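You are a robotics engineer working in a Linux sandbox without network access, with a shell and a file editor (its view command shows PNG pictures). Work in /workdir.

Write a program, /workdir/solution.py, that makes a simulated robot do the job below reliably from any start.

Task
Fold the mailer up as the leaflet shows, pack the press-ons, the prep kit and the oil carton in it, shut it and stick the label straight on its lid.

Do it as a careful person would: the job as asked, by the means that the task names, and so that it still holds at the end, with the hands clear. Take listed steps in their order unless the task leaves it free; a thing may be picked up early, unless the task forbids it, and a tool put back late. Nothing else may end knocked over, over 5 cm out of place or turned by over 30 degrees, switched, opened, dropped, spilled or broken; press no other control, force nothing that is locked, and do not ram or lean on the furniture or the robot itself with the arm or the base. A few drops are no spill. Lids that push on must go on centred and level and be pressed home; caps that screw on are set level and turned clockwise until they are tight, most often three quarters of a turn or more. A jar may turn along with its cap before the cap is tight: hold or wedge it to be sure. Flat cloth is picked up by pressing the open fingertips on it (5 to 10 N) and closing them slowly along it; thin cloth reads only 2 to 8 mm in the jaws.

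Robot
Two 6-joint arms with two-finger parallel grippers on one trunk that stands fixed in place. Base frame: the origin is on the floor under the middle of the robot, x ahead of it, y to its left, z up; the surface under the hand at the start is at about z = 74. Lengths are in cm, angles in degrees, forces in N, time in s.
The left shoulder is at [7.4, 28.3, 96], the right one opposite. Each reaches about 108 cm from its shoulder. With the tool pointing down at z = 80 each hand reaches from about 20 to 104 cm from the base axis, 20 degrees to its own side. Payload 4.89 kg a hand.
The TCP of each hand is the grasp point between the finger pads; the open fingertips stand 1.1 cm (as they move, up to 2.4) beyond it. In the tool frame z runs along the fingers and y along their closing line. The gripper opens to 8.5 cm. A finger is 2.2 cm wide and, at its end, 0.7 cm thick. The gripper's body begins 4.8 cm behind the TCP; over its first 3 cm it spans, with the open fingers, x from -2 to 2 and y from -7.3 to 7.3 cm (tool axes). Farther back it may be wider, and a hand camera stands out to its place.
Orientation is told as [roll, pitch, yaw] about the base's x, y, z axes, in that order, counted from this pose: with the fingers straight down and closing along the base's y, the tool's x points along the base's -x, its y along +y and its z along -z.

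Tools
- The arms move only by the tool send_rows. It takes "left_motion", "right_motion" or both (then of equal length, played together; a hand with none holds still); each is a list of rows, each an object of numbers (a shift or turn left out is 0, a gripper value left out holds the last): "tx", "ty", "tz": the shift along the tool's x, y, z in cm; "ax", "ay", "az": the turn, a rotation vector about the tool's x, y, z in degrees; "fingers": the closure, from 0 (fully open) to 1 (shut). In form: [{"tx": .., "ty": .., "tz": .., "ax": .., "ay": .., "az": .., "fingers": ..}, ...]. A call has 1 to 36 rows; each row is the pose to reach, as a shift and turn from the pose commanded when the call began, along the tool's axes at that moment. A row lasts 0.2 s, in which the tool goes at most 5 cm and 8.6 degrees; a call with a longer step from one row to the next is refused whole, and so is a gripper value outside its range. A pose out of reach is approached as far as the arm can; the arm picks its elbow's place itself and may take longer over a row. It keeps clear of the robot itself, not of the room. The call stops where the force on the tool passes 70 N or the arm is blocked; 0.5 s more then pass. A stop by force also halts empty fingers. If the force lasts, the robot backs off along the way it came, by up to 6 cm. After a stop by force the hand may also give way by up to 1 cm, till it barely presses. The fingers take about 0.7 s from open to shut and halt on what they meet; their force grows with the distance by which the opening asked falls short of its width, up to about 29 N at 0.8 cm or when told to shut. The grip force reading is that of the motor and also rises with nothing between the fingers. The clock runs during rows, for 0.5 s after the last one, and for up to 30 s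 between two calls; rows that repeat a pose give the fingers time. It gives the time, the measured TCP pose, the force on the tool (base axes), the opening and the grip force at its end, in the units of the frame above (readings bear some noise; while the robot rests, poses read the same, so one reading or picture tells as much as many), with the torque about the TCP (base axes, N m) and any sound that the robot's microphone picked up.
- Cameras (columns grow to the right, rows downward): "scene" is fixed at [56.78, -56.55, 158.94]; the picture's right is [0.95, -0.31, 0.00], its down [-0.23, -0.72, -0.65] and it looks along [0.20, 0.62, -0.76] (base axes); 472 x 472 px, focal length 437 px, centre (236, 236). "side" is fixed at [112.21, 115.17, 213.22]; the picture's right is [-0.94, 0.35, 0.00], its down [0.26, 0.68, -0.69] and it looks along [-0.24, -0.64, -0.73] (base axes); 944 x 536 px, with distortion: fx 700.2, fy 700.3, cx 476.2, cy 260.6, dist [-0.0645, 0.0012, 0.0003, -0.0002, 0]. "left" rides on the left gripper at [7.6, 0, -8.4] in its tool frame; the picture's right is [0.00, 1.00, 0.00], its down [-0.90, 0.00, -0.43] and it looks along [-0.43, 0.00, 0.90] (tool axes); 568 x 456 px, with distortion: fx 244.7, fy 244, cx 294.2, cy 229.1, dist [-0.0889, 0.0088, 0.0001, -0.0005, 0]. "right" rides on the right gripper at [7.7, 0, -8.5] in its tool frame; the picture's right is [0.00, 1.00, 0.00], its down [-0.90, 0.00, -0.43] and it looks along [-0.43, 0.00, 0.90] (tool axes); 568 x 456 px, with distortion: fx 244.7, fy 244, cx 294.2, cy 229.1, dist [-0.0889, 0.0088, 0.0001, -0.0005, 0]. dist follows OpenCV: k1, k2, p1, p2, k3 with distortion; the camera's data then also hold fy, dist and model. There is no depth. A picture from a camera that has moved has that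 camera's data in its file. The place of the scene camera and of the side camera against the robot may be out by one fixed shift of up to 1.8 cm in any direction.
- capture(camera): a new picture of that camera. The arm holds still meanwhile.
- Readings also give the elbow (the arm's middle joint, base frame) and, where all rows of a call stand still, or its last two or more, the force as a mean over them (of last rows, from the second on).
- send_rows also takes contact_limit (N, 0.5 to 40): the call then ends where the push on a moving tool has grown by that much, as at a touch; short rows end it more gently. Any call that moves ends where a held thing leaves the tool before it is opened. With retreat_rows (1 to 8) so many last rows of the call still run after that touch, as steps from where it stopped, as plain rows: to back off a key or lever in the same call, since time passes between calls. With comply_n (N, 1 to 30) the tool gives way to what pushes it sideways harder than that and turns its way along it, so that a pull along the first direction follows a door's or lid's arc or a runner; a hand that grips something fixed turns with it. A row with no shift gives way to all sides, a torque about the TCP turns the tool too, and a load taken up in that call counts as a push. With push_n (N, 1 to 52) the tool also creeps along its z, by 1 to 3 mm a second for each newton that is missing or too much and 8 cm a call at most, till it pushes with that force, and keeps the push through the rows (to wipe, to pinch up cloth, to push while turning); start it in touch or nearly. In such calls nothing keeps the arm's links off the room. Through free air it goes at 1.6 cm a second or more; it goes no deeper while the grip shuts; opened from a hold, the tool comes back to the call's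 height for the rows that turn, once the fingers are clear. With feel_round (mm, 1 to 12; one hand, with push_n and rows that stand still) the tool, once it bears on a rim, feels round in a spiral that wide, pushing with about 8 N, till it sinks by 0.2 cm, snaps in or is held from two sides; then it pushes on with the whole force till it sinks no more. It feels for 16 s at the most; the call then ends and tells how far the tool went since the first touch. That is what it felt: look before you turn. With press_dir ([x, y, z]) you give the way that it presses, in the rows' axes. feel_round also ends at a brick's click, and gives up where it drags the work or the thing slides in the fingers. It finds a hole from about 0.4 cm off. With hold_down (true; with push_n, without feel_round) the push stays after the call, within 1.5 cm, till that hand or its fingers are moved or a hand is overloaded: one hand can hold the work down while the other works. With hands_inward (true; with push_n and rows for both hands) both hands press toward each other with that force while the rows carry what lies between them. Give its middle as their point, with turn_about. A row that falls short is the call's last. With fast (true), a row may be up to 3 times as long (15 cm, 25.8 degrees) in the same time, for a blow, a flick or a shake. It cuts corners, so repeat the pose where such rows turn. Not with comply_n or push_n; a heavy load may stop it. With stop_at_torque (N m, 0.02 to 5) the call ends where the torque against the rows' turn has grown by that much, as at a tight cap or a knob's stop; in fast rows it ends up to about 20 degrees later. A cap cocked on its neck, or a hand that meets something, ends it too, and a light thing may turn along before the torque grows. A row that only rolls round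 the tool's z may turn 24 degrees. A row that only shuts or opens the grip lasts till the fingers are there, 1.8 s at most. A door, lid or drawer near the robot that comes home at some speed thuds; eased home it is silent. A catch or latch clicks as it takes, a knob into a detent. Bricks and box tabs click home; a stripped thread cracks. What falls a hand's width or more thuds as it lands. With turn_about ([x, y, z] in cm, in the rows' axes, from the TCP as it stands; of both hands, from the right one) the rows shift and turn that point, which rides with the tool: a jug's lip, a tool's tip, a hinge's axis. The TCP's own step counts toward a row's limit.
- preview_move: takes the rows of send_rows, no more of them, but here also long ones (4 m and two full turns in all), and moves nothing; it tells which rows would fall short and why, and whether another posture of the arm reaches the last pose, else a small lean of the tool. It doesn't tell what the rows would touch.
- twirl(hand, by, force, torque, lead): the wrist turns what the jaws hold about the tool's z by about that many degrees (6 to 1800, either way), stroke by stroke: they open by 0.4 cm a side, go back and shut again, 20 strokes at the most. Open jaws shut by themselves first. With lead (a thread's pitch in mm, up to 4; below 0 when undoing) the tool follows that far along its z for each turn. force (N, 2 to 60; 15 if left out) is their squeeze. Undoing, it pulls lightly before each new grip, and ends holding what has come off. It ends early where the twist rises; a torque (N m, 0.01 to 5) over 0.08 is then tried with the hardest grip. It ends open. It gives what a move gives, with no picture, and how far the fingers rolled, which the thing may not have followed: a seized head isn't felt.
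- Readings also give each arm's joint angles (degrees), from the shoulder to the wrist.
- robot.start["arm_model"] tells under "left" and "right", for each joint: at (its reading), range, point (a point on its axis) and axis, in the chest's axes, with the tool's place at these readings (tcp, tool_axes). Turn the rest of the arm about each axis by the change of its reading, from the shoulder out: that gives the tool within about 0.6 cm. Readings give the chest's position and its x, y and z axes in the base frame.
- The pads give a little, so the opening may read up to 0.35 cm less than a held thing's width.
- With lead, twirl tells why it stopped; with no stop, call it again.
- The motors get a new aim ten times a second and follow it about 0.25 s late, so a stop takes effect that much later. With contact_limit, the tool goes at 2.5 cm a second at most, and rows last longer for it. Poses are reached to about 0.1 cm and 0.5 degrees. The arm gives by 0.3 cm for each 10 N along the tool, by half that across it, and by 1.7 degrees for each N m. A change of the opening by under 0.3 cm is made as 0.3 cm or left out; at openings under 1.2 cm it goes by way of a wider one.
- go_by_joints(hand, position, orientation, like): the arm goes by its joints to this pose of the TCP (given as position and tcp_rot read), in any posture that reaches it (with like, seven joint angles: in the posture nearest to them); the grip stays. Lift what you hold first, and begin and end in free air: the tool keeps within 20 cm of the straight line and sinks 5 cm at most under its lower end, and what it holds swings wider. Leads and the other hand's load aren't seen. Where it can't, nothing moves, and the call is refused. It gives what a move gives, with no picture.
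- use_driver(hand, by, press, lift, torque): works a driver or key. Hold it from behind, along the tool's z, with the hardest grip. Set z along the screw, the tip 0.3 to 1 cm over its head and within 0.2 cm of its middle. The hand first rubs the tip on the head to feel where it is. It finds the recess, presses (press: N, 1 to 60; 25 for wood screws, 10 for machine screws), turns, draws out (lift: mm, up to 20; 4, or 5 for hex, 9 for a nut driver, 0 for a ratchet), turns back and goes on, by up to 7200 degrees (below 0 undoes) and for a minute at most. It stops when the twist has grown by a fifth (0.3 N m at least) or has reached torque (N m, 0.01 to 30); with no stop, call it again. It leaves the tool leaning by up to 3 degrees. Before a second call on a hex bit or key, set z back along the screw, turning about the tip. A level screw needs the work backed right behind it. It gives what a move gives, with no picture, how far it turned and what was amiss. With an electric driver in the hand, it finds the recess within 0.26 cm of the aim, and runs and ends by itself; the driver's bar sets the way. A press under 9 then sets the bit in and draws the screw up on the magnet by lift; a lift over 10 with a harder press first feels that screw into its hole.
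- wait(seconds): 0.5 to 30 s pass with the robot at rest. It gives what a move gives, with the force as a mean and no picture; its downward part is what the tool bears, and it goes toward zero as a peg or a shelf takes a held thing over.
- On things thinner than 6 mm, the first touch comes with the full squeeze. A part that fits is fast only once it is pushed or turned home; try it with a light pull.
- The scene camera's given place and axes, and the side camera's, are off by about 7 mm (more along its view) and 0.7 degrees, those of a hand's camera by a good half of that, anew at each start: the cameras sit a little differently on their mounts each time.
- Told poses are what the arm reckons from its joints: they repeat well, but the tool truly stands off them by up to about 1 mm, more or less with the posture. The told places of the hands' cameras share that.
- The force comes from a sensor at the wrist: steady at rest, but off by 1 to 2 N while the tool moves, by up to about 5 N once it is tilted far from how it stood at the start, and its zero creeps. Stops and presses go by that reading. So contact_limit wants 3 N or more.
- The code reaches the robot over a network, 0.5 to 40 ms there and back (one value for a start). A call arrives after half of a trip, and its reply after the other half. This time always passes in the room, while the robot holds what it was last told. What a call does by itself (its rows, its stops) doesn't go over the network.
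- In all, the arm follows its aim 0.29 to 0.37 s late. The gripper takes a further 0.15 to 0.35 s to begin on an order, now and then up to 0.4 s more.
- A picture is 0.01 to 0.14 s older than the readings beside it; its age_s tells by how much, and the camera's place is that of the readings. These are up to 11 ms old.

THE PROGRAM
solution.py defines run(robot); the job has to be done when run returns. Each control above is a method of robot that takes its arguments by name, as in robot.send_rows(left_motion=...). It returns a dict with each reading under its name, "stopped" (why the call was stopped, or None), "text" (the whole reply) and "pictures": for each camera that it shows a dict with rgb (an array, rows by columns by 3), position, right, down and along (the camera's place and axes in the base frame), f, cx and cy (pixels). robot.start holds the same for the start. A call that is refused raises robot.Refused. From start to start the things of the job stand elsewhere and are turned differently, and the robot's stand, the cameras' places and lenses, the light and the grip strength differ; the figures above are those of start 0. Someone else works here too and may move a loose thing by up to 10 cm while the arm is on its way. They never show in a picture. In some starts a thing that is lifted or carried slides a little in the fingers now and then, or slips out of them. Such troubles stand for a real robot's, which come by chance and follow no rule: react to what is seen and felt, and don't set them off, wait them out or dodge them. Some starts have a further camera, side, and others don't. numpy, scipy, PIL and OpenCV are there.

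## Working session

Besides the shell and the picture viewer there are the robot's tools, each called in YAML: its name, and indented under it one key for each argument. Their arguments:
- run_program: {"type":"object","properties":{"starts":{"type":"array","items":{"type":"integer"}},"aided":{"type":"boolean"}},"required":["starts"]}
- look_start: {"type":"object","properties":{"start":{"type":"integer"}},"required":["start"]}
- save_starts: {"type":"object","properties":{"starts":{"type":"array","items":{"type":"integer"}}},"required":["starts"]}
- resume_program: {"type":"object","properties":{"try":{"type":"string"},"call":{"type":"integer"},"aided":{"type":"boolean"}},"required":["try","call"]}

Start 0 reads:
clock: 0.0
left_position: [68.55, 34.98, 106.67]
left_tcp_rot: [0.0, 0.0, 0.0]
left_ft_force: [0.0, 0.0, 0.0]
left_moment: [0.0, 0.0, 0.0]
left_width: 8.53
left_grasp_force: 0.0
left_joint angles: [-5.9, 17.4, 0.0, 80.9, 98.3, 90.0, -5.9]
left_elbow: [18.7, 42.6, 136.6]
right_position: [55.39, -8.56, 101.0]
right_tcp_rot: [0.0, -0.1, 0.0]
right_ft_force: [0.0, 0.0, 0.0]
right_moment: [0.0, 0.0, 0.0]
right_width: 8.53
right_grasp_force: 0.1
right_joint angles: [21.1, 14.6, 0.0, 93.1, 107.8, 90.0, 21.1]
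right_elbow: [15.8, -37.49, 137.11]
chest position: [-0.01, -0.01, 96.0]
chest axes: [[1.0, -0.0002, 0.0], [0.0002, 1.0, 0.0], [0.0, 0.0, 1.0]]
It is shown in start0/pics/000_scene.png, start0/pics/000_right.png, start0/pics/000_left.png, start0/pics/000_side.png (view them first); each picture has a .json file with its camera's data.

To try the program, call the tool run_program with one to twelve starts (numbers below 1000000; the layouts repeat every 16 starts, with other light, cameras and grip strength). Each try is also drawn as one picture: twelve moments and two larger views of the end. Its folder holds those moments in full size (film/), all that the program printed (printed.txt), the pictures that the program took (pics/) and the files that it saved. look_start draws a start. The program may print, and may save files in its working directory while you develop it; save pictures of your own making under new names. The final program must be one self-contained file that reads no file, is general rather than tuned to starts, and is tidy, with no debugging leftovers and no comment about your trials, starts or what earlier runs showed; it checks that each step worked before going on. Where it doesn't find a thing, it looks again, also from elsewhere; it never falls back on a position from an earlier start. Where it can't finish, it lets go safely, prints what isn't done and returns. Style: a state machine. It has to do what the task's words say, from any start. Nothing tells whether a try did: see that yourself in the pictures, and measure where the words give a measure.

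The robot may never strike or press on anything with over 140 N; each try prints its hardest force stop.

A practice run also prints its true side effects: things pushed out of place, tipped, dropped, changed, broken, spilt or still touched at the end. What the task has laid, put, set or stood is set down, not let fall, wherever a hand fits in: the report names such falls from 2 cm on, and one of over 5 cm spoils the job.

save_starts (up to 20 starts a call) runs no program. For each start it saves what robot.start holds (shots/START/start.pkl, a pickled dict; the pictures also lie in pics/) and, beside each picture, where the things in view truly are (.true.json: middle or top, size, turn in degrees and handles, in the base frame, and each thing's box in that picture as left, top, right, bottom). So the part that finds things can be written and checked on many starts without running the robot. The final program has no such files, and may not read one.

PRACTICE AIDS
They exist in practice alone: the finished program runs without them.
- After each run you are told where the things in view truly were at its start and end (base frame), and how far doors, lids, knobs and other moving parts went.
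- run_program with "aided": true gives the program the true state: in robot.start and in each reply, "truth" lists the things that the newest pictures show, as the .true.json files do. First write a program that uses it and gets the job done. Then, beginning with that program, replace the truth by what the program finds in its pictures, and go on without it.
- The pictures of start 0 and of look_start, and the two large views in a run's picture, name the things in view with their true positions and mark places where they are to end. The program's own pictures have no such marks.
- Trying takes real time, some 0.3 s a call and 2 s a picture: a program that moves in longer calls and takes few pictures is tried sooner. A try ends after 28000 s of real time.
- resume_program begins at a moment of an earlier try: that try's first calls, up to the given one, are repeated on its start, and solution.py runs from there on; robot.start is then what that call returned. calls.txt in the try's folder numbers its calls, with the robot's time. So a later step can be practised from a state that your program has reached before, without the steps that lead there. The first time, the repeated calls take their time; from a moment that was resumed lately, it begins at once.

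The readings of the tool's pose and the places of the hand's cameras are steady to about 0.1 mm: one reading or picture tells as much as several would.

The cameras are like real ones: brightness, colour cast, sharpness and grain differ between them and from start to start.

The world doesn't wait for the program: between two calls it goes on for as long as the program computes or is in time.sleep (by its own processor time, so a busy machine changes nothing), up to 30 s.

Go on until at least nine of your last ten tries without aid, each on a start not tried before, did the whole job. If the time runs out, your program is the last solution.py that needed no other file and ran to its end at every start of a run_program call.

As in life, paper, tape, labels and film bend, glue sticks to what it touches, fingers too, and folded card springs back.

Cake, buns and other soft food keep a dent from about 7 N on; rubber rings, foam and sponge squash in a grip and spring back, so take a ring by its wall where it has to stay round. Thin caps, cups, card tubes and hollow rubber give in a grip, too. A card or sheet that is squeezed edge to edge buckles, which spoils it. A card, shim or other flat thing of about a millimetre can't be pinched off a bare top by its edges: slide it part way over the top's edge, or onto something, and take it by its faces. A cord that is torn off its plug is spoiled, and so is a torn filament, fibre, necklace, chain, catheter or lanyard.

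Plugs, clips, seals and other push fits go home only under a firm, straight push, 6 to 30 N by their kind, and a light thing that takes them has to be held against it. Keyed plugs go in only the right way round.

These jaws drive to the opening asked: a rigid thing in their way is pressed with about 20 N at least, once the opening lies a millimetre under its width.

```bash
cd /workdir; ls -laR . | head -50; cat start0/pics/*.json; nproc; free -g; python3 -c "import sys, numpy, scipy, cv2; print(sys.version, numpy.__version__, scipy.__version__, cv2.__version__)"
```

```text
.:
total 16
drwxr-xr-x  4 agent agent 4096 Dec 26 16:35 .
drwxr-xr-x 22 root  root  4096 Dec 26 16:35 ..
drwxr-xr-x  2 agent agent 4096 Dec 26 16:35 pics
drwxr-xr-x  3 agent agent 4096 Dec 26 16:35 start0

./pics:
total 8
drwxr-xr-x 2 agent agent 4096 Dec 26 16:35 .
drwxr-xr-x 4 agent agent 4096 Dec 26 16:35 ..

./start0:
total 12
drwxr-xr-x 3 agent agent 4096 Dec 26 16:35 .
drwxr-xr-x 4 agent agent 4096 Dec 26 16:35 ..
drwxr-xr-x 2 agent agent 4096 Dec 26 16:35 pics

./start0/pics:
total 1512
drwxr-xr-x 2 agent agent   4096 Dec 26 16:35 .
drwxr-xr-x 3 agent agent   4096 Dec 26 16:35 ..
-rw-r--r-- 1 agent agent    274 Jan  1  1970 000_left.json
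-rw-r--r-- 1 agent agent 309443 Jan  1  1970 000_left.png
-rw-r--r-- 1 agent agent    270 Jan  1  1970 000_right.json
-rw-r--r-- 1 agent agent 287785 Jan  1  1970 000_right.png
-rw-r--r-- 1 agent agent    196 Jan  1  1970 000_scene.json
-rw-r--r-- 1 agent agent 306781 Jan  1  1970 000_scene.png
-rw-r--r-- 1 agent agent    277 Jan  1  1970 000_side.json
-rw-r--r-- 1 agent agent 611870 Jan  1  1970 000_side.png
{"position": [60.92, 35.01, 115.06], "right": [-0.0005, 1.0, -0.0004], "down": [0.9025, 0.0006, 0.4308], "along": [0.4308, -0.0002, -0.9025], "f": 244.7, "cx": 294.2, "cy": 229.1, "fy": 244.0, "dist": [-0.0889, 0.0088, 0.0001, -0.0005, 0], "model": "radial", "age_s": 0.031}{"position": [47.76, -8.56, 109.44], "right": [-0.0012, 1.0, 0.0008], "down": [0.902, 0.0007, 0.4317], "along": [0.4317, 0.0012, -0.902], "f": 244.7, "cx": 294.2, "cy": 229.1, "fy": 244.0, "dist": [-0.0889, 0.0088, 0.0001, -0.0005, 0], "model": "radial", "age_s": 0.039}{"position": [56.78, -56.55, 158.94], "right": [0.9521, -0.3057, 0.0], "down": [-0.2314, -0.7209, -0.6533], "along": [0.1997, 0.622, -0.7571], "f": 436.8, "cx": 236.0, "cy": 236.0, "age_s": 0.059}{"position": [112.21, 115.17, 213.22], "right": [-0.9353, 0.3538, 0.0], "down": [0.2577, 0.6813, -0.6851], "along": [-0.2424, -0.6408, -0.7285], "f": 700.2, "cx": 476.2, "cy": 260.6, "fy": 700.3, "dist": [-0.0645, 0.0012, 0.0003, -0.0002, 0], "model": "radial", "age_s": 0.044}2
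               total        used        free      shared  buff/cache   available
Mem:               3           0           3           0           0           3
Swap:              0           0           0
3.13.15 (main, Aug  5 2026, 12:25:43) [GCC 15.3.0] 2.3.5 1.16.1 4.12.0
```

View /workdir/start0/pics/000_scene.png

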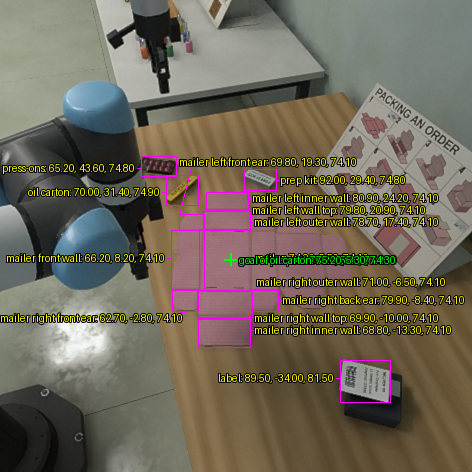

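View /workdir/start0/pics/000_right.png

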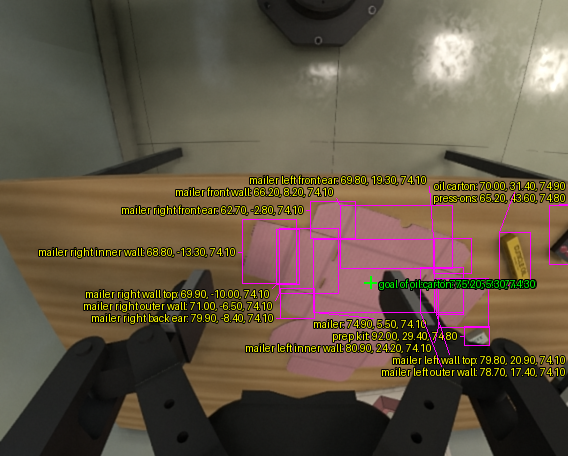

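View /workdir/start0/pics/000_left.png

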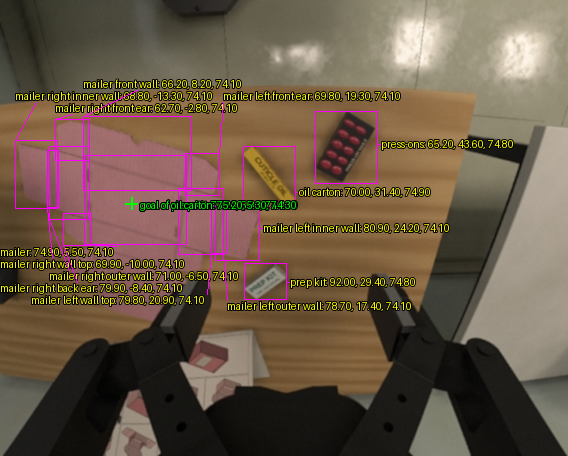

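View /workdir/start0/pics/000_side.png

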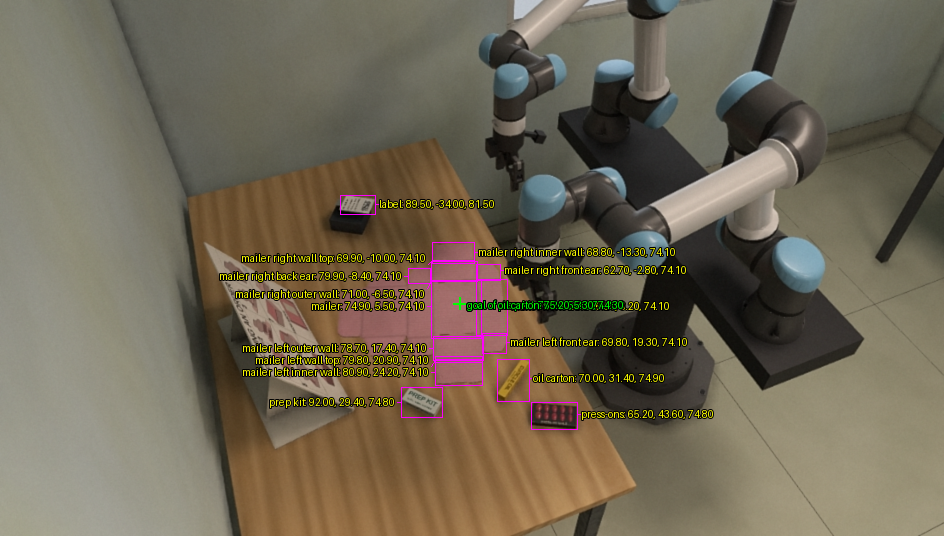

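save_starts:
  starts: [0,1,2,3,4,5,6,7,8,9,10,11,12,13,14,15]

```text
shots/0: start.pkl, pics/000_scene.true.json, pics/000_right.true.json, pics/000_left.true.json, pics/000_side.true.json
shots/1: start.pkl, pics/000_scene.true.json, pics/000_right.true.json, pics/000_left.true.json, pics/000_side.true.json
shots/2: start.pkl, pics/000_scene.true.json, pics/000_right.true.json, pics/000_left.true.json, pics/000_side.true.json
shots/3: start.pkl, pics/000_scene.true.json, pics/000_right.true.json, pics/000_left.true.json, pics/000_side.true.json
shots/4: start.pkl, pics/000_scene.true.json, pics/000_right.true.json, pics/000_left.true.json, pics/000_side.true.json
shots/5: start.pkl, pics/000_scene.true.json, pics/000_right.true.json, pics/000_left.true.json, pics/000_side.true.json
shots/6: start.pkl, pics/000_scene.true.json, pics/000_right.true.json, pics/000_left.true.json, pics/000_side.true.json
shots/7: start.pkl, pics/000_scene.true.json, pics/000_right.true.json, pics/000_left.true.json, pics/000_side.true.json
shots/8: start.pkl, pics/000_scene.true.json, pics/000_right.true.json, pics/000_left.true.json, pics/000_side.true.json
shots/9: start.pkl, pics/000_scene.true.json, pics/000_right.true.json, pics/000_left.true.json, pics/000_side.true.json
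shots/10: start.pkl, pics/000_scene.true.json, pics/000_right.true.json, pics/000_left.true.json, pics/000_side.true.json
shots/11: start.pkl, pics/000_scene.true.json, pics/000_right.true.json, pics/000_left.true.json, pics/000_side.true.json
shots/12: start.pkl, pics/000_scene.true.json, pics/000_right.true.json, pics/000_left.true.json, pics/000_side.true.json
shots/13: start.pkl, pics/000_scene.true.json, pics/000_right.true.json, pics/000_left.true.json, pics/000_side.true.json
shots/14: start.pkl, pics/000_scene.true.json, pics/000_right.true.json, pics/000_left.true.json, pics/000_side.true.json
shots/15: start.pkl, pics/000_scene.true.json, pics/000_right.true.json, pics/000_left.true.json, pics/000_side.true.json
```

```bash
cd /workdir; ls -R shots/0; cat shots/0/pics/000_scene.true.json; echo; python3 -c "
import pickle
d=pickle.load(open('shots/0/start.pkl','rb'))
for k,v in d.items():
    if k=='pictures':
        for c,p in v.items(): print(c,{a:(b if a!='rgb' else b.shape) for a,b in p.items()})
    else: print(k, repr(v))
"
```

```text
shots/0:
pics
start.pkl

shots/0/pics:
000_left.json
000_left.png
000_left.true.json
000_right.json
000_right.png
000_right.true.json
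000_scene.json
000_scene.png
000_scene.true.json
000_side.json
000_side.png
000_side.true.json
{"time_s": 0.0, "things": [{"name": "mailer", "centre": [74.9, 5.5, 74.1], "size": [18.6, 11.8, 0.3], "yaw": -108.0, "tilt": 0, "foot_top_z": [74.0, 74.3], "box": [199, 229, 251, 291]}, {"name": "press-ons", "centre": [65.2, 43.6, 74.8], "size": [10.0, 5.2, 1.7], "yaw": 152.0, "tilt": 0, "foot_top_z": [74.0, 75.7], "box": [141, 156, 176, 176]}, {"name": "mailer inside", "top": [75.2, 5.3, 74.3], "size": [14.2, 9.1], "yaw": -108.0}, {"name": "prep kit", "centre": [92.0, 29.4, 74.8], "size": [8.5, 3.6, 1.6], "yaw": 131.0, "tilt": 0, "foot_top_z": [74.0, 75.6], "box": [244, 169, 276, 190]}, {"name": "oil carton", "centre": [70.0, 31.4, 74.9], "size": [11.5, 2.0, 1.8], "yaw": 37.0, "tilt": 0, "foot_top_z": [74.0, 75.8], "box": [166, 175, 198, 205]}, {"name": "label", "centre": [89.5, -34.0, 81.5], "size": [6.0, 8.5, 0.0], "yaw": -123.0, "tilt": 0, "foot_top_z": [81.4, 81.6], "box": [340, 360, 390, 402]}, {"name": "mailer right front ear", "centre": [62.7, -2.8, 74.1], "handles": [[62.5, -4.9, 74.1]], "moves": "turns", "axis": [-0.95, 0.31, 0.0], "pivot": [63.3, -0.3, 74.1], "now": -0.0, "shut_open": [90.0, 0.0], "box": [172, 289, 198, 311]}, {"name": "mailer right inner wall", "centre": [68.8, -13.3, 74.1], "handles": [[68.1, -15.6, 74.1]], "moves": "turns", "axis": [-0.95, 0.31, 0.0], "pivot": [69.8, -10.3, 74.1], "now": 0.0, "shut_open": [90.0, 0.0], "box": [198, 318, 250, 347]}, {"name": "mailer right wall top", "centre": [69.9, -10.0, 74.1], "moves": "turns", "axis": [-0.95, 0.31, 0.0], "pivot": [70.0, -9.6, 74.1], "now": 0.0, "shut_open": [90.0, 0.0], "box": [199, 315, 250, 319]}, {"name": "mailer right outer wall", "centre": [71.0, -6.5, 74.1], "moves": "turns", "axis": [-0.95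, 0.31, 0.0], "pivot": [72.0, -3.4, 74.1], "now": -0.0, "shut_open": [90.0, 0.0], "box": [197, 290, 252, 317]}, {"name": "mailer front wall", "centre": [66.2, 8.2, 74.1], "moves": "turns", "axis": [0.31, 0.95, 0.0], "pivot": [69.2, 7.3, 74.1], "now": 0.0, "shut_open": [90.0, 0.0], "box": [171, 230, 204, 290]}, {"name": "mailer left front ear", "centre": [69.8, 19.3, 74.1], "handles": [[70.8, 21.1, 74.1]], "moves": "turns", "axis": [0.95, -0.31, 0.0], "pivot": [68.8, 16.8, 74.1], "now": -0.0, "shut_open": [90.0, 0.0], "box": [179, 214, 204, 230]}, {"name": "mailer right back ear", "centre": [79.9, -8.4, 74.1], "handles": [[78.9, -10.2, 74.1]], "moves": "turns", "axis": [-0.95, 0.31, 0.0], "pivot": [80.9, -5.9, 74.1], "now": 0.0, "shut_open": [90.0, 0.0], "box": [252, 290, 278, 311]}, {"name": "mailer left inner wall", "centre": [80.9, 24.2, 74.1], "handles": [[81.6, 26.5, 74.1]], "moves": "turns", "axis": [0.95, -0.31, 0.0], "pivot": [79.9, 21.2, 74.1], "now": 0.0, "shut_open": [90.0, 0.0], "box": [206, 192, 248, 210]}, {"name": "mailer left wall top", "centre": [79.8, 20.9, 74.1], "moves": "turns", "axis": [0.95, -0.31, 0.0], "pivot": [79.7, 20.5, 74.1], "now": 0.0, "shut_open": [90.0, 0.0], "box": [206, 209, 248, 211]}, {"name": "mailer left outer wall", "centre": [78.7, 17.4, 74.1], "moves": "turns", "axis": [0.95, -0.31, 0.0], "pivot": [77.7, 14.3, 74.1], "now": -0.0, "shut_open": [90.0, 0.0], "box": [203, 211, 250, 230]}]}
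stopped None
text 'clock: 0.0\nleft_position: [68.55, 34.98, 106.67]\nleft_tcp_rot: [0.0, 0.0, 0.0]\nleft_ft_force: [0.0, 0.0, 0.0]\nleft_moment: [0.0, 0.0, 0.0]\nleft_width: 8.53\nleft_grasp_force: 0.0\nleft_joint angles: [-5.9, 17.4, 0.0, 80.9, 98.3, 90.0, -5.9]\nleft_elbow: [18.7, 42.6, 136.6]\nright_position: [55.39, -8.56, 101.0]\nright_tcp_rot: [0.0, -0.1, 0.0]\nright_ft_force: [0.0, 0.0, 0.0]\nright_moment: [0.0, 0.0, 0.0]\nright_width: 8.53\nright_grasp_force: 0.1\nright_joint angles: [21.1, 14.6, 0.0, 93.1, 107.8, 90.0, 21.1]\nright_elbow: [15.8, -37.49, 137.11]\nchest position: [-0.01, -0.01, 96.0]\nchest axes: [[1.0, -0.0002, 0.0], [0.0002, 1.0, 0.0], [0.0, 0.0, 1.0]]'
clock 0.0
left_position [68.55, 34.98, 106.67]
left_tcp_rot [0.0, 0.0, 0.0]
left_ft_force [0.0, 0.0, 0.0]
left_moment [0.0, 0.0, 0.0]
left_width 8.53
left_grasp_force 0.0
left_joint angles [-5.9, 17.4, 0.0, 80.9, 98.3, 90.0, -5.9]
left_elbow [18.7, 42.6, 136.6]
right_position [55.39, -8.56, 101.0]
right_tcp_rot [0.0, -0.1, 0.0]
right_ft_force [0.0, 0.0, 0.0]
right_moment [0.0, 0.0, 0.0]
right_width 8.53
right_grasp_force 0.1
right_joint angles [21.1, 14.6, 0.0, 93.1, 107.8, 90.0, 21.1]
right_elbow [15.8, -37.49, 137.11]
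chest position [-0.01, -0.01, 96.0]
chest axes [[1.0, -0.0002, 0.0], [0.0002, 1.0, 0.0], [0.0, 0.0, 1.0]]
scene {'position': array([ 56.78, -56.55, 158.94]), 'right': array([ 0.9521, -0.3057,  0.    ]), 'down': array([-0.2314, -0.7209, -0.6533]), 'along': array([ 0.1997,  0.622 , -0.7571]), 'f': 436.8, 'cx': 236.0, 'cy': 236.0, 'age_s': 0.059, 'rgb': (472, 472, 3)}
right {'position': array([ 47.76,  -8.56, 109.44]), 'right': array([-1.2e-03,  1.0e+00,  8.0e-04]), 'down': array([9.020e-01, 7.000e-04, 4.317e-01]), 'along': array([ 0.4317,  0.0012, -0.902 ]), 'f': 244.7, 'cx': 294.2, 'cy': 229.1, 'fy': 244.0, 'dist': array([-0.0889,  0.0088,  0.0001, -0.0005,  0.    ]), 'model': 'radial', 'age_s': 0.039, 'rgb': (456, 568, 3)}
left {'position': array([ 60.92,  35.01, 115.06]), 'right': array([-5.e-04,  1.e+00, -4.e-04]), 'down': array([9.025e-01, 6.000e-04, 4.308e-01]), 'along': array([ 4.308e-01, -2.000e-04, -9.025e-01]), 'f': 244.7, 'cx': 294.2, 'cy': 229.1, 'fy': 244.0, 'dist': array([-0.0889,  0.0088,  0.0001, -0.0005,  0.    ]), 'model': 'radial', 'age_s': 0.031, 'rgb': (456, 568, 3)}
side {'position': array([112.21, 115.17, 213.22]), 'right': array([-0.9353,  0.3538,  0.    ]), 'down': array([ 0.2577,  0.6813, -0.6851]), 'along': array([-0.2424, -0.6408, -0.7285]), 'f': 700.2, 'cx': 476.2, 'cy': 260.6, 'fy': 700.3, 'dist': array([-0.0645,  0.0012,  0.0003, -0.0002,  0.    ]), 'model': 'radial', 'age_s': 0.044, 'rgb': (536, 944, 3)}
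arm_model {'left': {'at': [-5.93, 17.37, 0.0, 80.95, 98.33, 89.97, -5.92], 'range': [[-170.0, 170.0], [-95.0, 112.0], [0.0, 0.0], [2.0, 164.0], [-66.0, 273.0], [-170.0, 170.0], [-175.0, 175.0]], 'point': [[6.0, 42.0, 0.0], [7.43, 28.27, 0.0], [7.43, 28.27, 0.0], [18.69, 42.61, 40.56], [57.27, 46.62, 34.89], [58.58, 33.99, 34.89], [68.53, 35.01, 24.89]], 'axis': [[0.0, 0.0, -1.0], [-0.1032, 0.9947, 0.0], [0.0, 0.0, 0.0], [-0.1032, 0.9947, 0.0], [0.1032, -0.9947, 0.0], [0.9947, 0.1032, 0.0002], [-0.0003, 0.0005, 1.0]], 'slides': [False, False, False, False, False, False, False], 'tcp': [68.54, 35.01, 10.69], 'tool_axes': [[-1.0, -0.0001, -0.0003], [-0.0001, 1.0, -0.0005], [0.0003, -0.0005, -1.0]]}, 'right': {'at': [21.13, 14.65, 0.0, 93.08, 107.81, 89.99, 21.06], 'range': [[-170.0, 170.0], [-95.0, 112.0], [0.0, 0.0], [2.0, 164.0], [-66.0, 273.0], [-170.0, 170.0], [-175.0, 175.0]], 'point': [[6.0, -42.0, 0.0], [1.03, -29.13, 0.0], [1.03, -29.13, 0.0], [15.77, -37.47, 41.12], [50.6, -24.02, 29.18], [46.02, -12.17, 29.18], [55.36, -8.56, 19.2]], 'axis': [[0.0, 0.0, 1.0], [-0.3604, 0.9328, 0.0], [0.0, 0.0, 0.0], [-0.3604, 0.9328, 0.0], [0.3604, -0.9328, 0.0], [-0.9328, -0.3604, -0.0014], [0.0012, 0.0007, -1.0]], 'slides': [False, False, False, False, False, False, False], 'tcp': [55.38, -8.55, 4.99], 'tool_axes': [[-1.0, -0.0011, -0.0012], [-0.0011, 1.0, 0.0007], [0.0012, 0.0007, -1.0]]}}
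```

```bash
cd /workdir; python3 -c "
import json,glob,pickle
for s in range(16):
    th={}
    for f in glob.glob(f'shots/{s}/pics/*.true.json'):
        for t in json.load(open(f))['things']: th[t['name']]=t
    d=pickle.load(open(f'shots/{s}/start.pkl','rb'))
    print('==',s, d['left_position'], d['right_position'], d['chest position'], list(d['pictures']))
    for n in ['mailer','mailer inside','press-ons','prep kit','oil carton','label']:
        t=th.get(n)
        if t: print('  ',n,t.get('centre',t.get('top')),t['size'],t['yaw'],t.get('tilt'),t.get('foot_top_z'))
    print('   others',[n for n in th if not n.startswith('mailer') and n not in ['press-ons','prep kit','oil carton','label']], len(th))
"
mkdir -p v; python3 -c "
from PIL import Image
W=Image.new('RGB',(472*4,472*4))
for s in range(16):
    W.paste(Image.open(f'shots/{s}/pics/000_scene.png').resize((472,472)),((s%4)*472,(s//4)*472))
W.save('v/scenes.png')
"
```

```text
== 0 [68.55, 34.98, 106.67] [55.39, -8.56, 101.0] [-0.01, -0.01, 96.0] ['scene', 'right', 'left', 'side']
   mailer [74.9, 5.5, 74.1] [18.6, 11.8, 0.3] -108.0 0 [74.0, 74.3]
   mailer inside [75.2, 5.3, 74.3] [14.2, 9.1] -108.0 None None
   press-ons [65.2, 43.6, 74.8] [10.0, 5.2, 1.7] 152.0 0 [74.0, 75.7]
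   prep kit [92.0, 29.4, 74.8] [8.5, 3.6, 1.6] 131.0 0 [74.0, 75.6]
   oil carton [70.0, 31.4, 74.9] [11.5, 2.0, 1.8] 37.0 0 [74.0, 75.8]
   label [89.5, -34.0, 81.5] [6.0, 8.5, 0.0] -123.0 0 [81.4, 81.6]
   others [] 16
== 1 [54.93, 41.23, 102.29] [61.74, -17.25, 105.44] [0.0, -0.0, 96.01] ['scene', 'right', 'left', 'side']
   mailer [59.0, 3.8, 74.1] [18.6, 11.8, 0.3] -58.0 0 [74.0, 74.3]
   mailer inside [59.3, 4.0, 74.3] [14.2, 9.1] -58.0 None None
   press-ons [60.1, 37.1, 74.8] [10.0, 5.2, 1.7] -135.0 0 [74.0, 75.7]
   prep kit [90.2, 28.8, 74.8] [8.5, 3.6, 1.6] -142.0 0 [74.0, 75.6]
   oil carton [76.6, 32.3, 74.9] [11.5, 2.0, 1.8] -179.0 0 [74.0, 75.8]
   label [73.8, -37.4, 81.5] [6.0, 8.5, 0.0] -97.0 0 [81.4, 81.6]
   others [] 16
== 2 [52.75, 27.09, 101.17] [53.61, -16.28, 106.42] [-0.0, 0.0, 96.01] ['scene', 'right', 'left', 'side']
   mailer [72.5, -9.6, 74.1] [18.6, 11.8, 0.3] -91.0 0 [74.0, 74.3]
   mailer inside [72.9, -9.6, 74.3] [14.2, 9.1] -91.0 None None
   press-ons [65.5, 23.9, 74.8] [10.0, 5.2, 1.7] -68.0 0 [74.0, 75.7]
   prep kit [78.8, 26.5, 74.8] [8.5, 3.6, 1.6] 63.0 0 [74.0, 75.6]
   oil carton [76.7, 38.6, 74.9] [11.5, 2.0, 1.8] 151.0 0 [74.0, 75.8]
   label [83.6, -36.1, 81.5] [6.0, 8.5, 0.0] -106.0 0 [81.4, 81.6]
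   others [] 16
== 3 [60.88, 31.56, 102.7] [52.26, -20.27, 102.95] [0.01, -0.01, 96.0] ['scene', 'right', 'left', 'side']
   mailer [63.9, -4.1, 74.1] [18.6, 11.8, 0.3] -45.0 0 [74.0, 74.3]
   mailer inside [64.2, -3.8, 74.3] [14.2, 9.1] -45.0 None None
   press-ons [54.0, 26.9, 74.8] [10.0, 5.2, 1.7] 161.0 0 [74.0, 75.7]
   prep kit [54.0, 40.8, 74.8] [8.5, 3.6, 1.6] -138.0 0 [74.0, 75.6]
   oil carton [73.9, 28.8, 74.9] [11.5, 2.0, 1.8] 142.0 0 [74.0, 75.8]
   label [69.6, -36.3, 81.5] [6.0, 8.5, 0.0] -59.0 0 [81.4, 81.6]
   others ['label feeder'] 16
== 4 [57.29, 30.27, 104.54] [69.56, -28.44, 104.49] [-0.02, -0.01, 96.0] ['scene', 'right', 'left', 'side']
   mailer [63.6, -7.6, 74.1] [18.6, 11.8, 0.3] -73.0 0 [74.0, 74.3]
   mailer inside [64.0, -7.4, 74.3] [14.2, 9.1] -73.0 None None
   press-ons [51.8, 24.5, 74.8] [10.0, 5.2, 1.7] 112.0 0 [74.0, 75.7]
   prep kit [61.0, 23.5, 74.8] [8.5, 3.6, 1.6] 88.0 0 [74.0, 75.6]
   oil carton [79.6, 24.9, 74.9] [11.5, 2.0, 1.8] 83.0 0 [74.0, 75.8]
   label [77.0, -32.1, 81.5] [6.0, 8.5, 0.0] -123.0 0 [81.4, 81.6]
   others ['label feeder'] 16
== 5 [54.56, 25.36, 100.24] [62.33, -14.3, 102.88] [-0.01, -0.01, 96.01] ['scene', 'right', 'left', 'side']
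   mailer [56.7, -1.9, 74.1] [18.6, 11.8, 0.3] -135.0 0 [74.0, 74.3]
   mailer inside [57.0, -2.2, 74.3] [14.2, 9.1] -135.0 None None
   press-ons [51.6, 25.5, 74.8] [10.0, 5.2, 1.7] -179.0 0 [74.0, 75.7]
   prep kit [66.1, 37.9, 74.8] [8.5, 3.6, 1.6] 49.0 0 [74.0, 75.6]
   oil carton [73.4, 25.7, 74.9] [11.5, 2.0, 1.8] -13.0 0 [74.0, 75.8]
   label [70.6, -37.7, 81.5] [6.0, 8.5, 0.0] -54.0 0 [81.4, 81.6]
   others [] 16
== 6 [62.76, 37.73, 98.92] [69.41, -24.92, 103.61] [0.01, -0.01, 95.99] ['scene', 'right', 'left', 'side']
   mailer [60.0, -4.8, 74.1] [18.6, 11.8, 0.3] -90.0 0 [74.0, 74.3]
   mailer inside [60.4, -4.8, 74.3] [14.2, 9.1] -90.0 None None
   press-ons [89.5, 20.9, 74.8] [10.0, 5.2, 1.7] -73.0 0 [74.0, 75.7]
   prep kit [70.0, 26.8, 74.8] [8.5, 3.6, 1.6] -135.0 0 [74.0, 75.6]
   oil carton [57.3, 30.6, 74.9] [11.5, 2.0, 1.8] 19.0 0 [74.0, 75.8]
   label [70.9, -39.2, 81.5] [6.0, 8.5, 0.0] -85.0 0 [81.4, 81.6]
   others ['label feeder'] 16
== 7 [52.19, 20.27, 102.73] [55.7, -31.26, 108.41] [0.01, -0.02, 96.0] ['scene', 'right', 'left', 'side']
   mailer [73.3, -11.9, 74.1] [18.6, 11.8, 0.3] -98.0 0 [74.0, 74.3]
   mailer inside [73.7, -11.9, 74.3] [14.2, 9.1] -98.0 None None
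   press-ons [81.4, 20.2, 74.8] [10.0, 5.2, 1.7] -20.0 0 [74.0, 75.7]
   prep kit [84.7, 10.8, 74.8] [8.5, 3.6, 1.6] -28.0 0 [74.0, 75.6]
   oil carton [96.9, 13.2, 74.9] [11.5, 2.0, 1.8] -145.0 0 [74.0, 75.8]
   label [95.4, -34.5, 81.5] [6.0, 8.5, 0.0] -62.0 0 [81.4, 81.6]
   others [] 16
== 8 [55.49, 30.47, 100.41] [61.36, -10.48, 104.02] [-0.01, -0.02, 96.0] ['scene', 'right', 'left', 'side']
   mailer [60.9, 2.5, 74.1] [18.6, 11.8, 0.3] 154.0 0 [74.0, 74.3]
   mailer inside [60.7, 2.1, 74.3] [14.2, 9.1] 154.0 None None
   press-ons [69.5, 31.9, 74.8] [10.0, 5.2, 1.7] -30.0 0 [74.0, 75.7]
   prep kit [83.3, 37.7, 74.8] [8.5, 3.6, 1.6] 77.0 0 [74.0, 75.6]
   oil carton [57.4, 33.2, 74.9] [11.5, 2.0, 1.8] -42.0 0 [74.0, 75.8]
   label [59.1, -32.8, 81.5] [6.0, 8.5, 0.0] -104.0 0 [81.4, 81.6]
   others [] 16
== 9 [65.35, 43.91, 99.4] [64.01, -14.67, 105.85] [0.0, 0.01, 95.98] ['scene', 'right', 'left', 'side']
   mailer [72.0, -7.0, 74.1] [18.6, 11.8, 0.3] 33.0 0 [74.0, 74.3]
   mailer inside [71.8, -6.7, 74.3] [14.2, 9.1] 33.0 None None
   press-ons [65.9, 33.5, 74.8] [10.0, 5.2, 1.7] -52.0 0 [74.0, 75.7]
   prep kit [67.7, 44.9, 74.8] [8.5, 3.6, 1.6] -33.0 0 [74.0, 75.6]
   oil carton [85.4, 34.3, 74.9] [11.5, 2.0, 1.8] -14.0 0 [74.0, 75.8]
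   label [70.5, -40.8, 81.5] [6.0, 8.5, 0.0] -58.0 0 [81.4, 81.6]
   others [] 16
== 10 [55.55, 32.85, 98.74] [52.81, -18.69, 106.58] [-0.01, 0.01, 95.99] ['scene', 'right', 'left', 'side']
   mailer [59.6, -0.5, 74.1] [18.6, 11.8, 0.3] -119.0 0 [74.0, 74.3]
   mailer inside [60.0, -0.7, 74.3] [14.2, 9.1] -119.0 None None
   press-ons [60.0, 28.0, 74.8] [10.0, 5.2, 1.7] 90.0 0 [74.0, 75.7]
   prep kit [80.7, 12.6, 74.8] [8.5, 3.6, 1.6] 159.0 0 [74.0, 75.6]
   oil carton [76.0, 28.2, 74.9] [11.5, 2.0, 1.8] -121.0 0 [74.0, 75.8]
   label [54.9, -35.3, 81.5] [6.0, 8.5, 0.0] -103.0 0 [81.4, 81.6]
   others ['label feeder'] 16
== 11 [66.01, 21.51, 107.26] [69.83, -38.55, 102.18] [-0.01, 0.0, 96.0] ['scene', 'right', 'left', 'side']
   mailer [63.0, -16.0, 74.1] [18.6, 11.8, 0.3] -95.0 0 [74.0, 74.3]
   mailer inside [63.4, -16.0, 74.3] [14.2, 9.1] -95.0 None None
   press-ons [60.3, 22.9, 74.8] [10.0, 5.2, 1.7] -98.0 0 [74.0, 75.7]
   prep kit [78.2, 12.0, 74.8] [8.5, 3.6, 1.6] 17.0 0 [74.0, 75.6]
   oil carton [88.3, 16.9, 74.9] [11.5, 2.0, 1.8] 100.0 0 [74.0, 75.8]
   label [81.8, -44.0, 81.5] [6.0, 8.5, 0.0] -125.0 0 [81.4, 81.6]
   others ['label feeder'] 16
== 12 [66.84, 43.47, 108.18] [53.91, -15.51, 104.98] [0.0, 0.02, 95.98] ['scene', 'right', 'left', 'side']
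   mailer [56.6, -0.6, 74.1] [18.6, 11.8, 0.3] 93.0 0 [74.0, 74.3]
   mailer inside [56.2, -0.6, 74.3] [14.2, 9.1] 93.0 None None
   press-ons [44.9, 26.6, 74.8] [10.0, 5.2, 1.7] 107.0 0 [74.0, 75.7]
   prep kit [53.8, 28.6, 74.8] [8.5, 3.6, 1.6] -80.0 0 [74.0, 75.6]
   oil carton [73.5, 29.0, 74.9] [11.5, 2.0, 1.8] 88.0 0 [74.0, 75.8]
   label [63.2, -35.2, 81.5] [6.0, 8.5, 0.0] -125.0 0 [81.4, 81.6]
   others ['label feeder'] 16
== 13 [48.78, 37.26, 99.93] [55.77, -5.47, 108.05] [-0.01, -0.0, 96.0] ['scene', 'right', 'left', 'side']
   mailer [72.3, 17.9, 74.1] [18.6, 11.8, 0.3] 147.0 0 [74.0, 74.3]
   mailer inside [72.1, 17.6, 74.3] [14.2, 9.1] 147.0 None None
   press-ons [64.6, 54.6, 74.8] [10.0, 5.2, 1.7] 12.0 0 [74.0, 75.7]
   prep kit [79.4, 43.6, 74.8] [8.5, 3.6, 1.6] -81.0 0 [74.0, 75.6]
   oil carton [96.0, 39.3, 74.9] [11.5, 2.0, 1.8] -62.0 0 [74.0, 75.8]
   label [83.9, -24.7, 81.5] [6.0, 8.5, 0.0] -64.0 0 [81.4, 81.6]
   others [] 16
== 14 [65.03, 33.71, 101.71] [54.39, -13.43, 104.01] [-0.01, -0.01, 96.0] ['scene', 'right', 'left', 'side']
   mailer [71.0, -3.0, 74.1] [18.6, 11.8, 0.3] 106.0 0 [74.0, 74.3]
   mailer inside [70.7, -3.1, 74.3] [14.2, 9.1] 106.0 None None
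   press-ons [47.7, 40.2, 74.8] [10.0, 5.2, 1.7] -155.0 0 [74.0, 75.7]
   prep kit [51.3, 18.4, 74.8] [8.5, 3.6, 1.6] -69.0 0 [74.0, 75.6]
   oil carton [67.3, 31.0, 74.9] [11.5, 2.0, 1.8] 162.0 0 [74.0, 75.8]
   label [59.5, -28.1, 81.5] [6.0, 8.5, 0.0] -111.0 0 [81.4, 81.6]
   others ['label feeder'] 16
== 15 [68.13, 28.91, 104.76] [53.3, -17.49, 103.07] [0.0, -0.0, 96.01] ['scene', 'right', 'left', 'side']
   mailer [69.1, -3.9, 74.1] [18.6, 11.8, 0.3] 125.0 0 [74.0, 74.3]
   mailer inside [68.8, -4.2, 74.3] [14.2, 9.1] 125.0 None None
   press-ons [71.4, 23.9, 74.8] [10.0, 5.2, 1.7] -50.0 0 [74.0, 75.7]
   prep kit [58.3, 31.8, 74.8] [8.5, 3.6, 1.6] 8.0 0 [74.0, 75.6]
   oil carton [88.5, 9.0, 74.9] [11.5, 2.0, 1.8] -97.0 0 [74.0, 75.8]
   label [68.4, -40.2, 81.5] [6.0, 8.5, 0.0] -115.0 0 [81.4, 81.6]
   others [] 16
```

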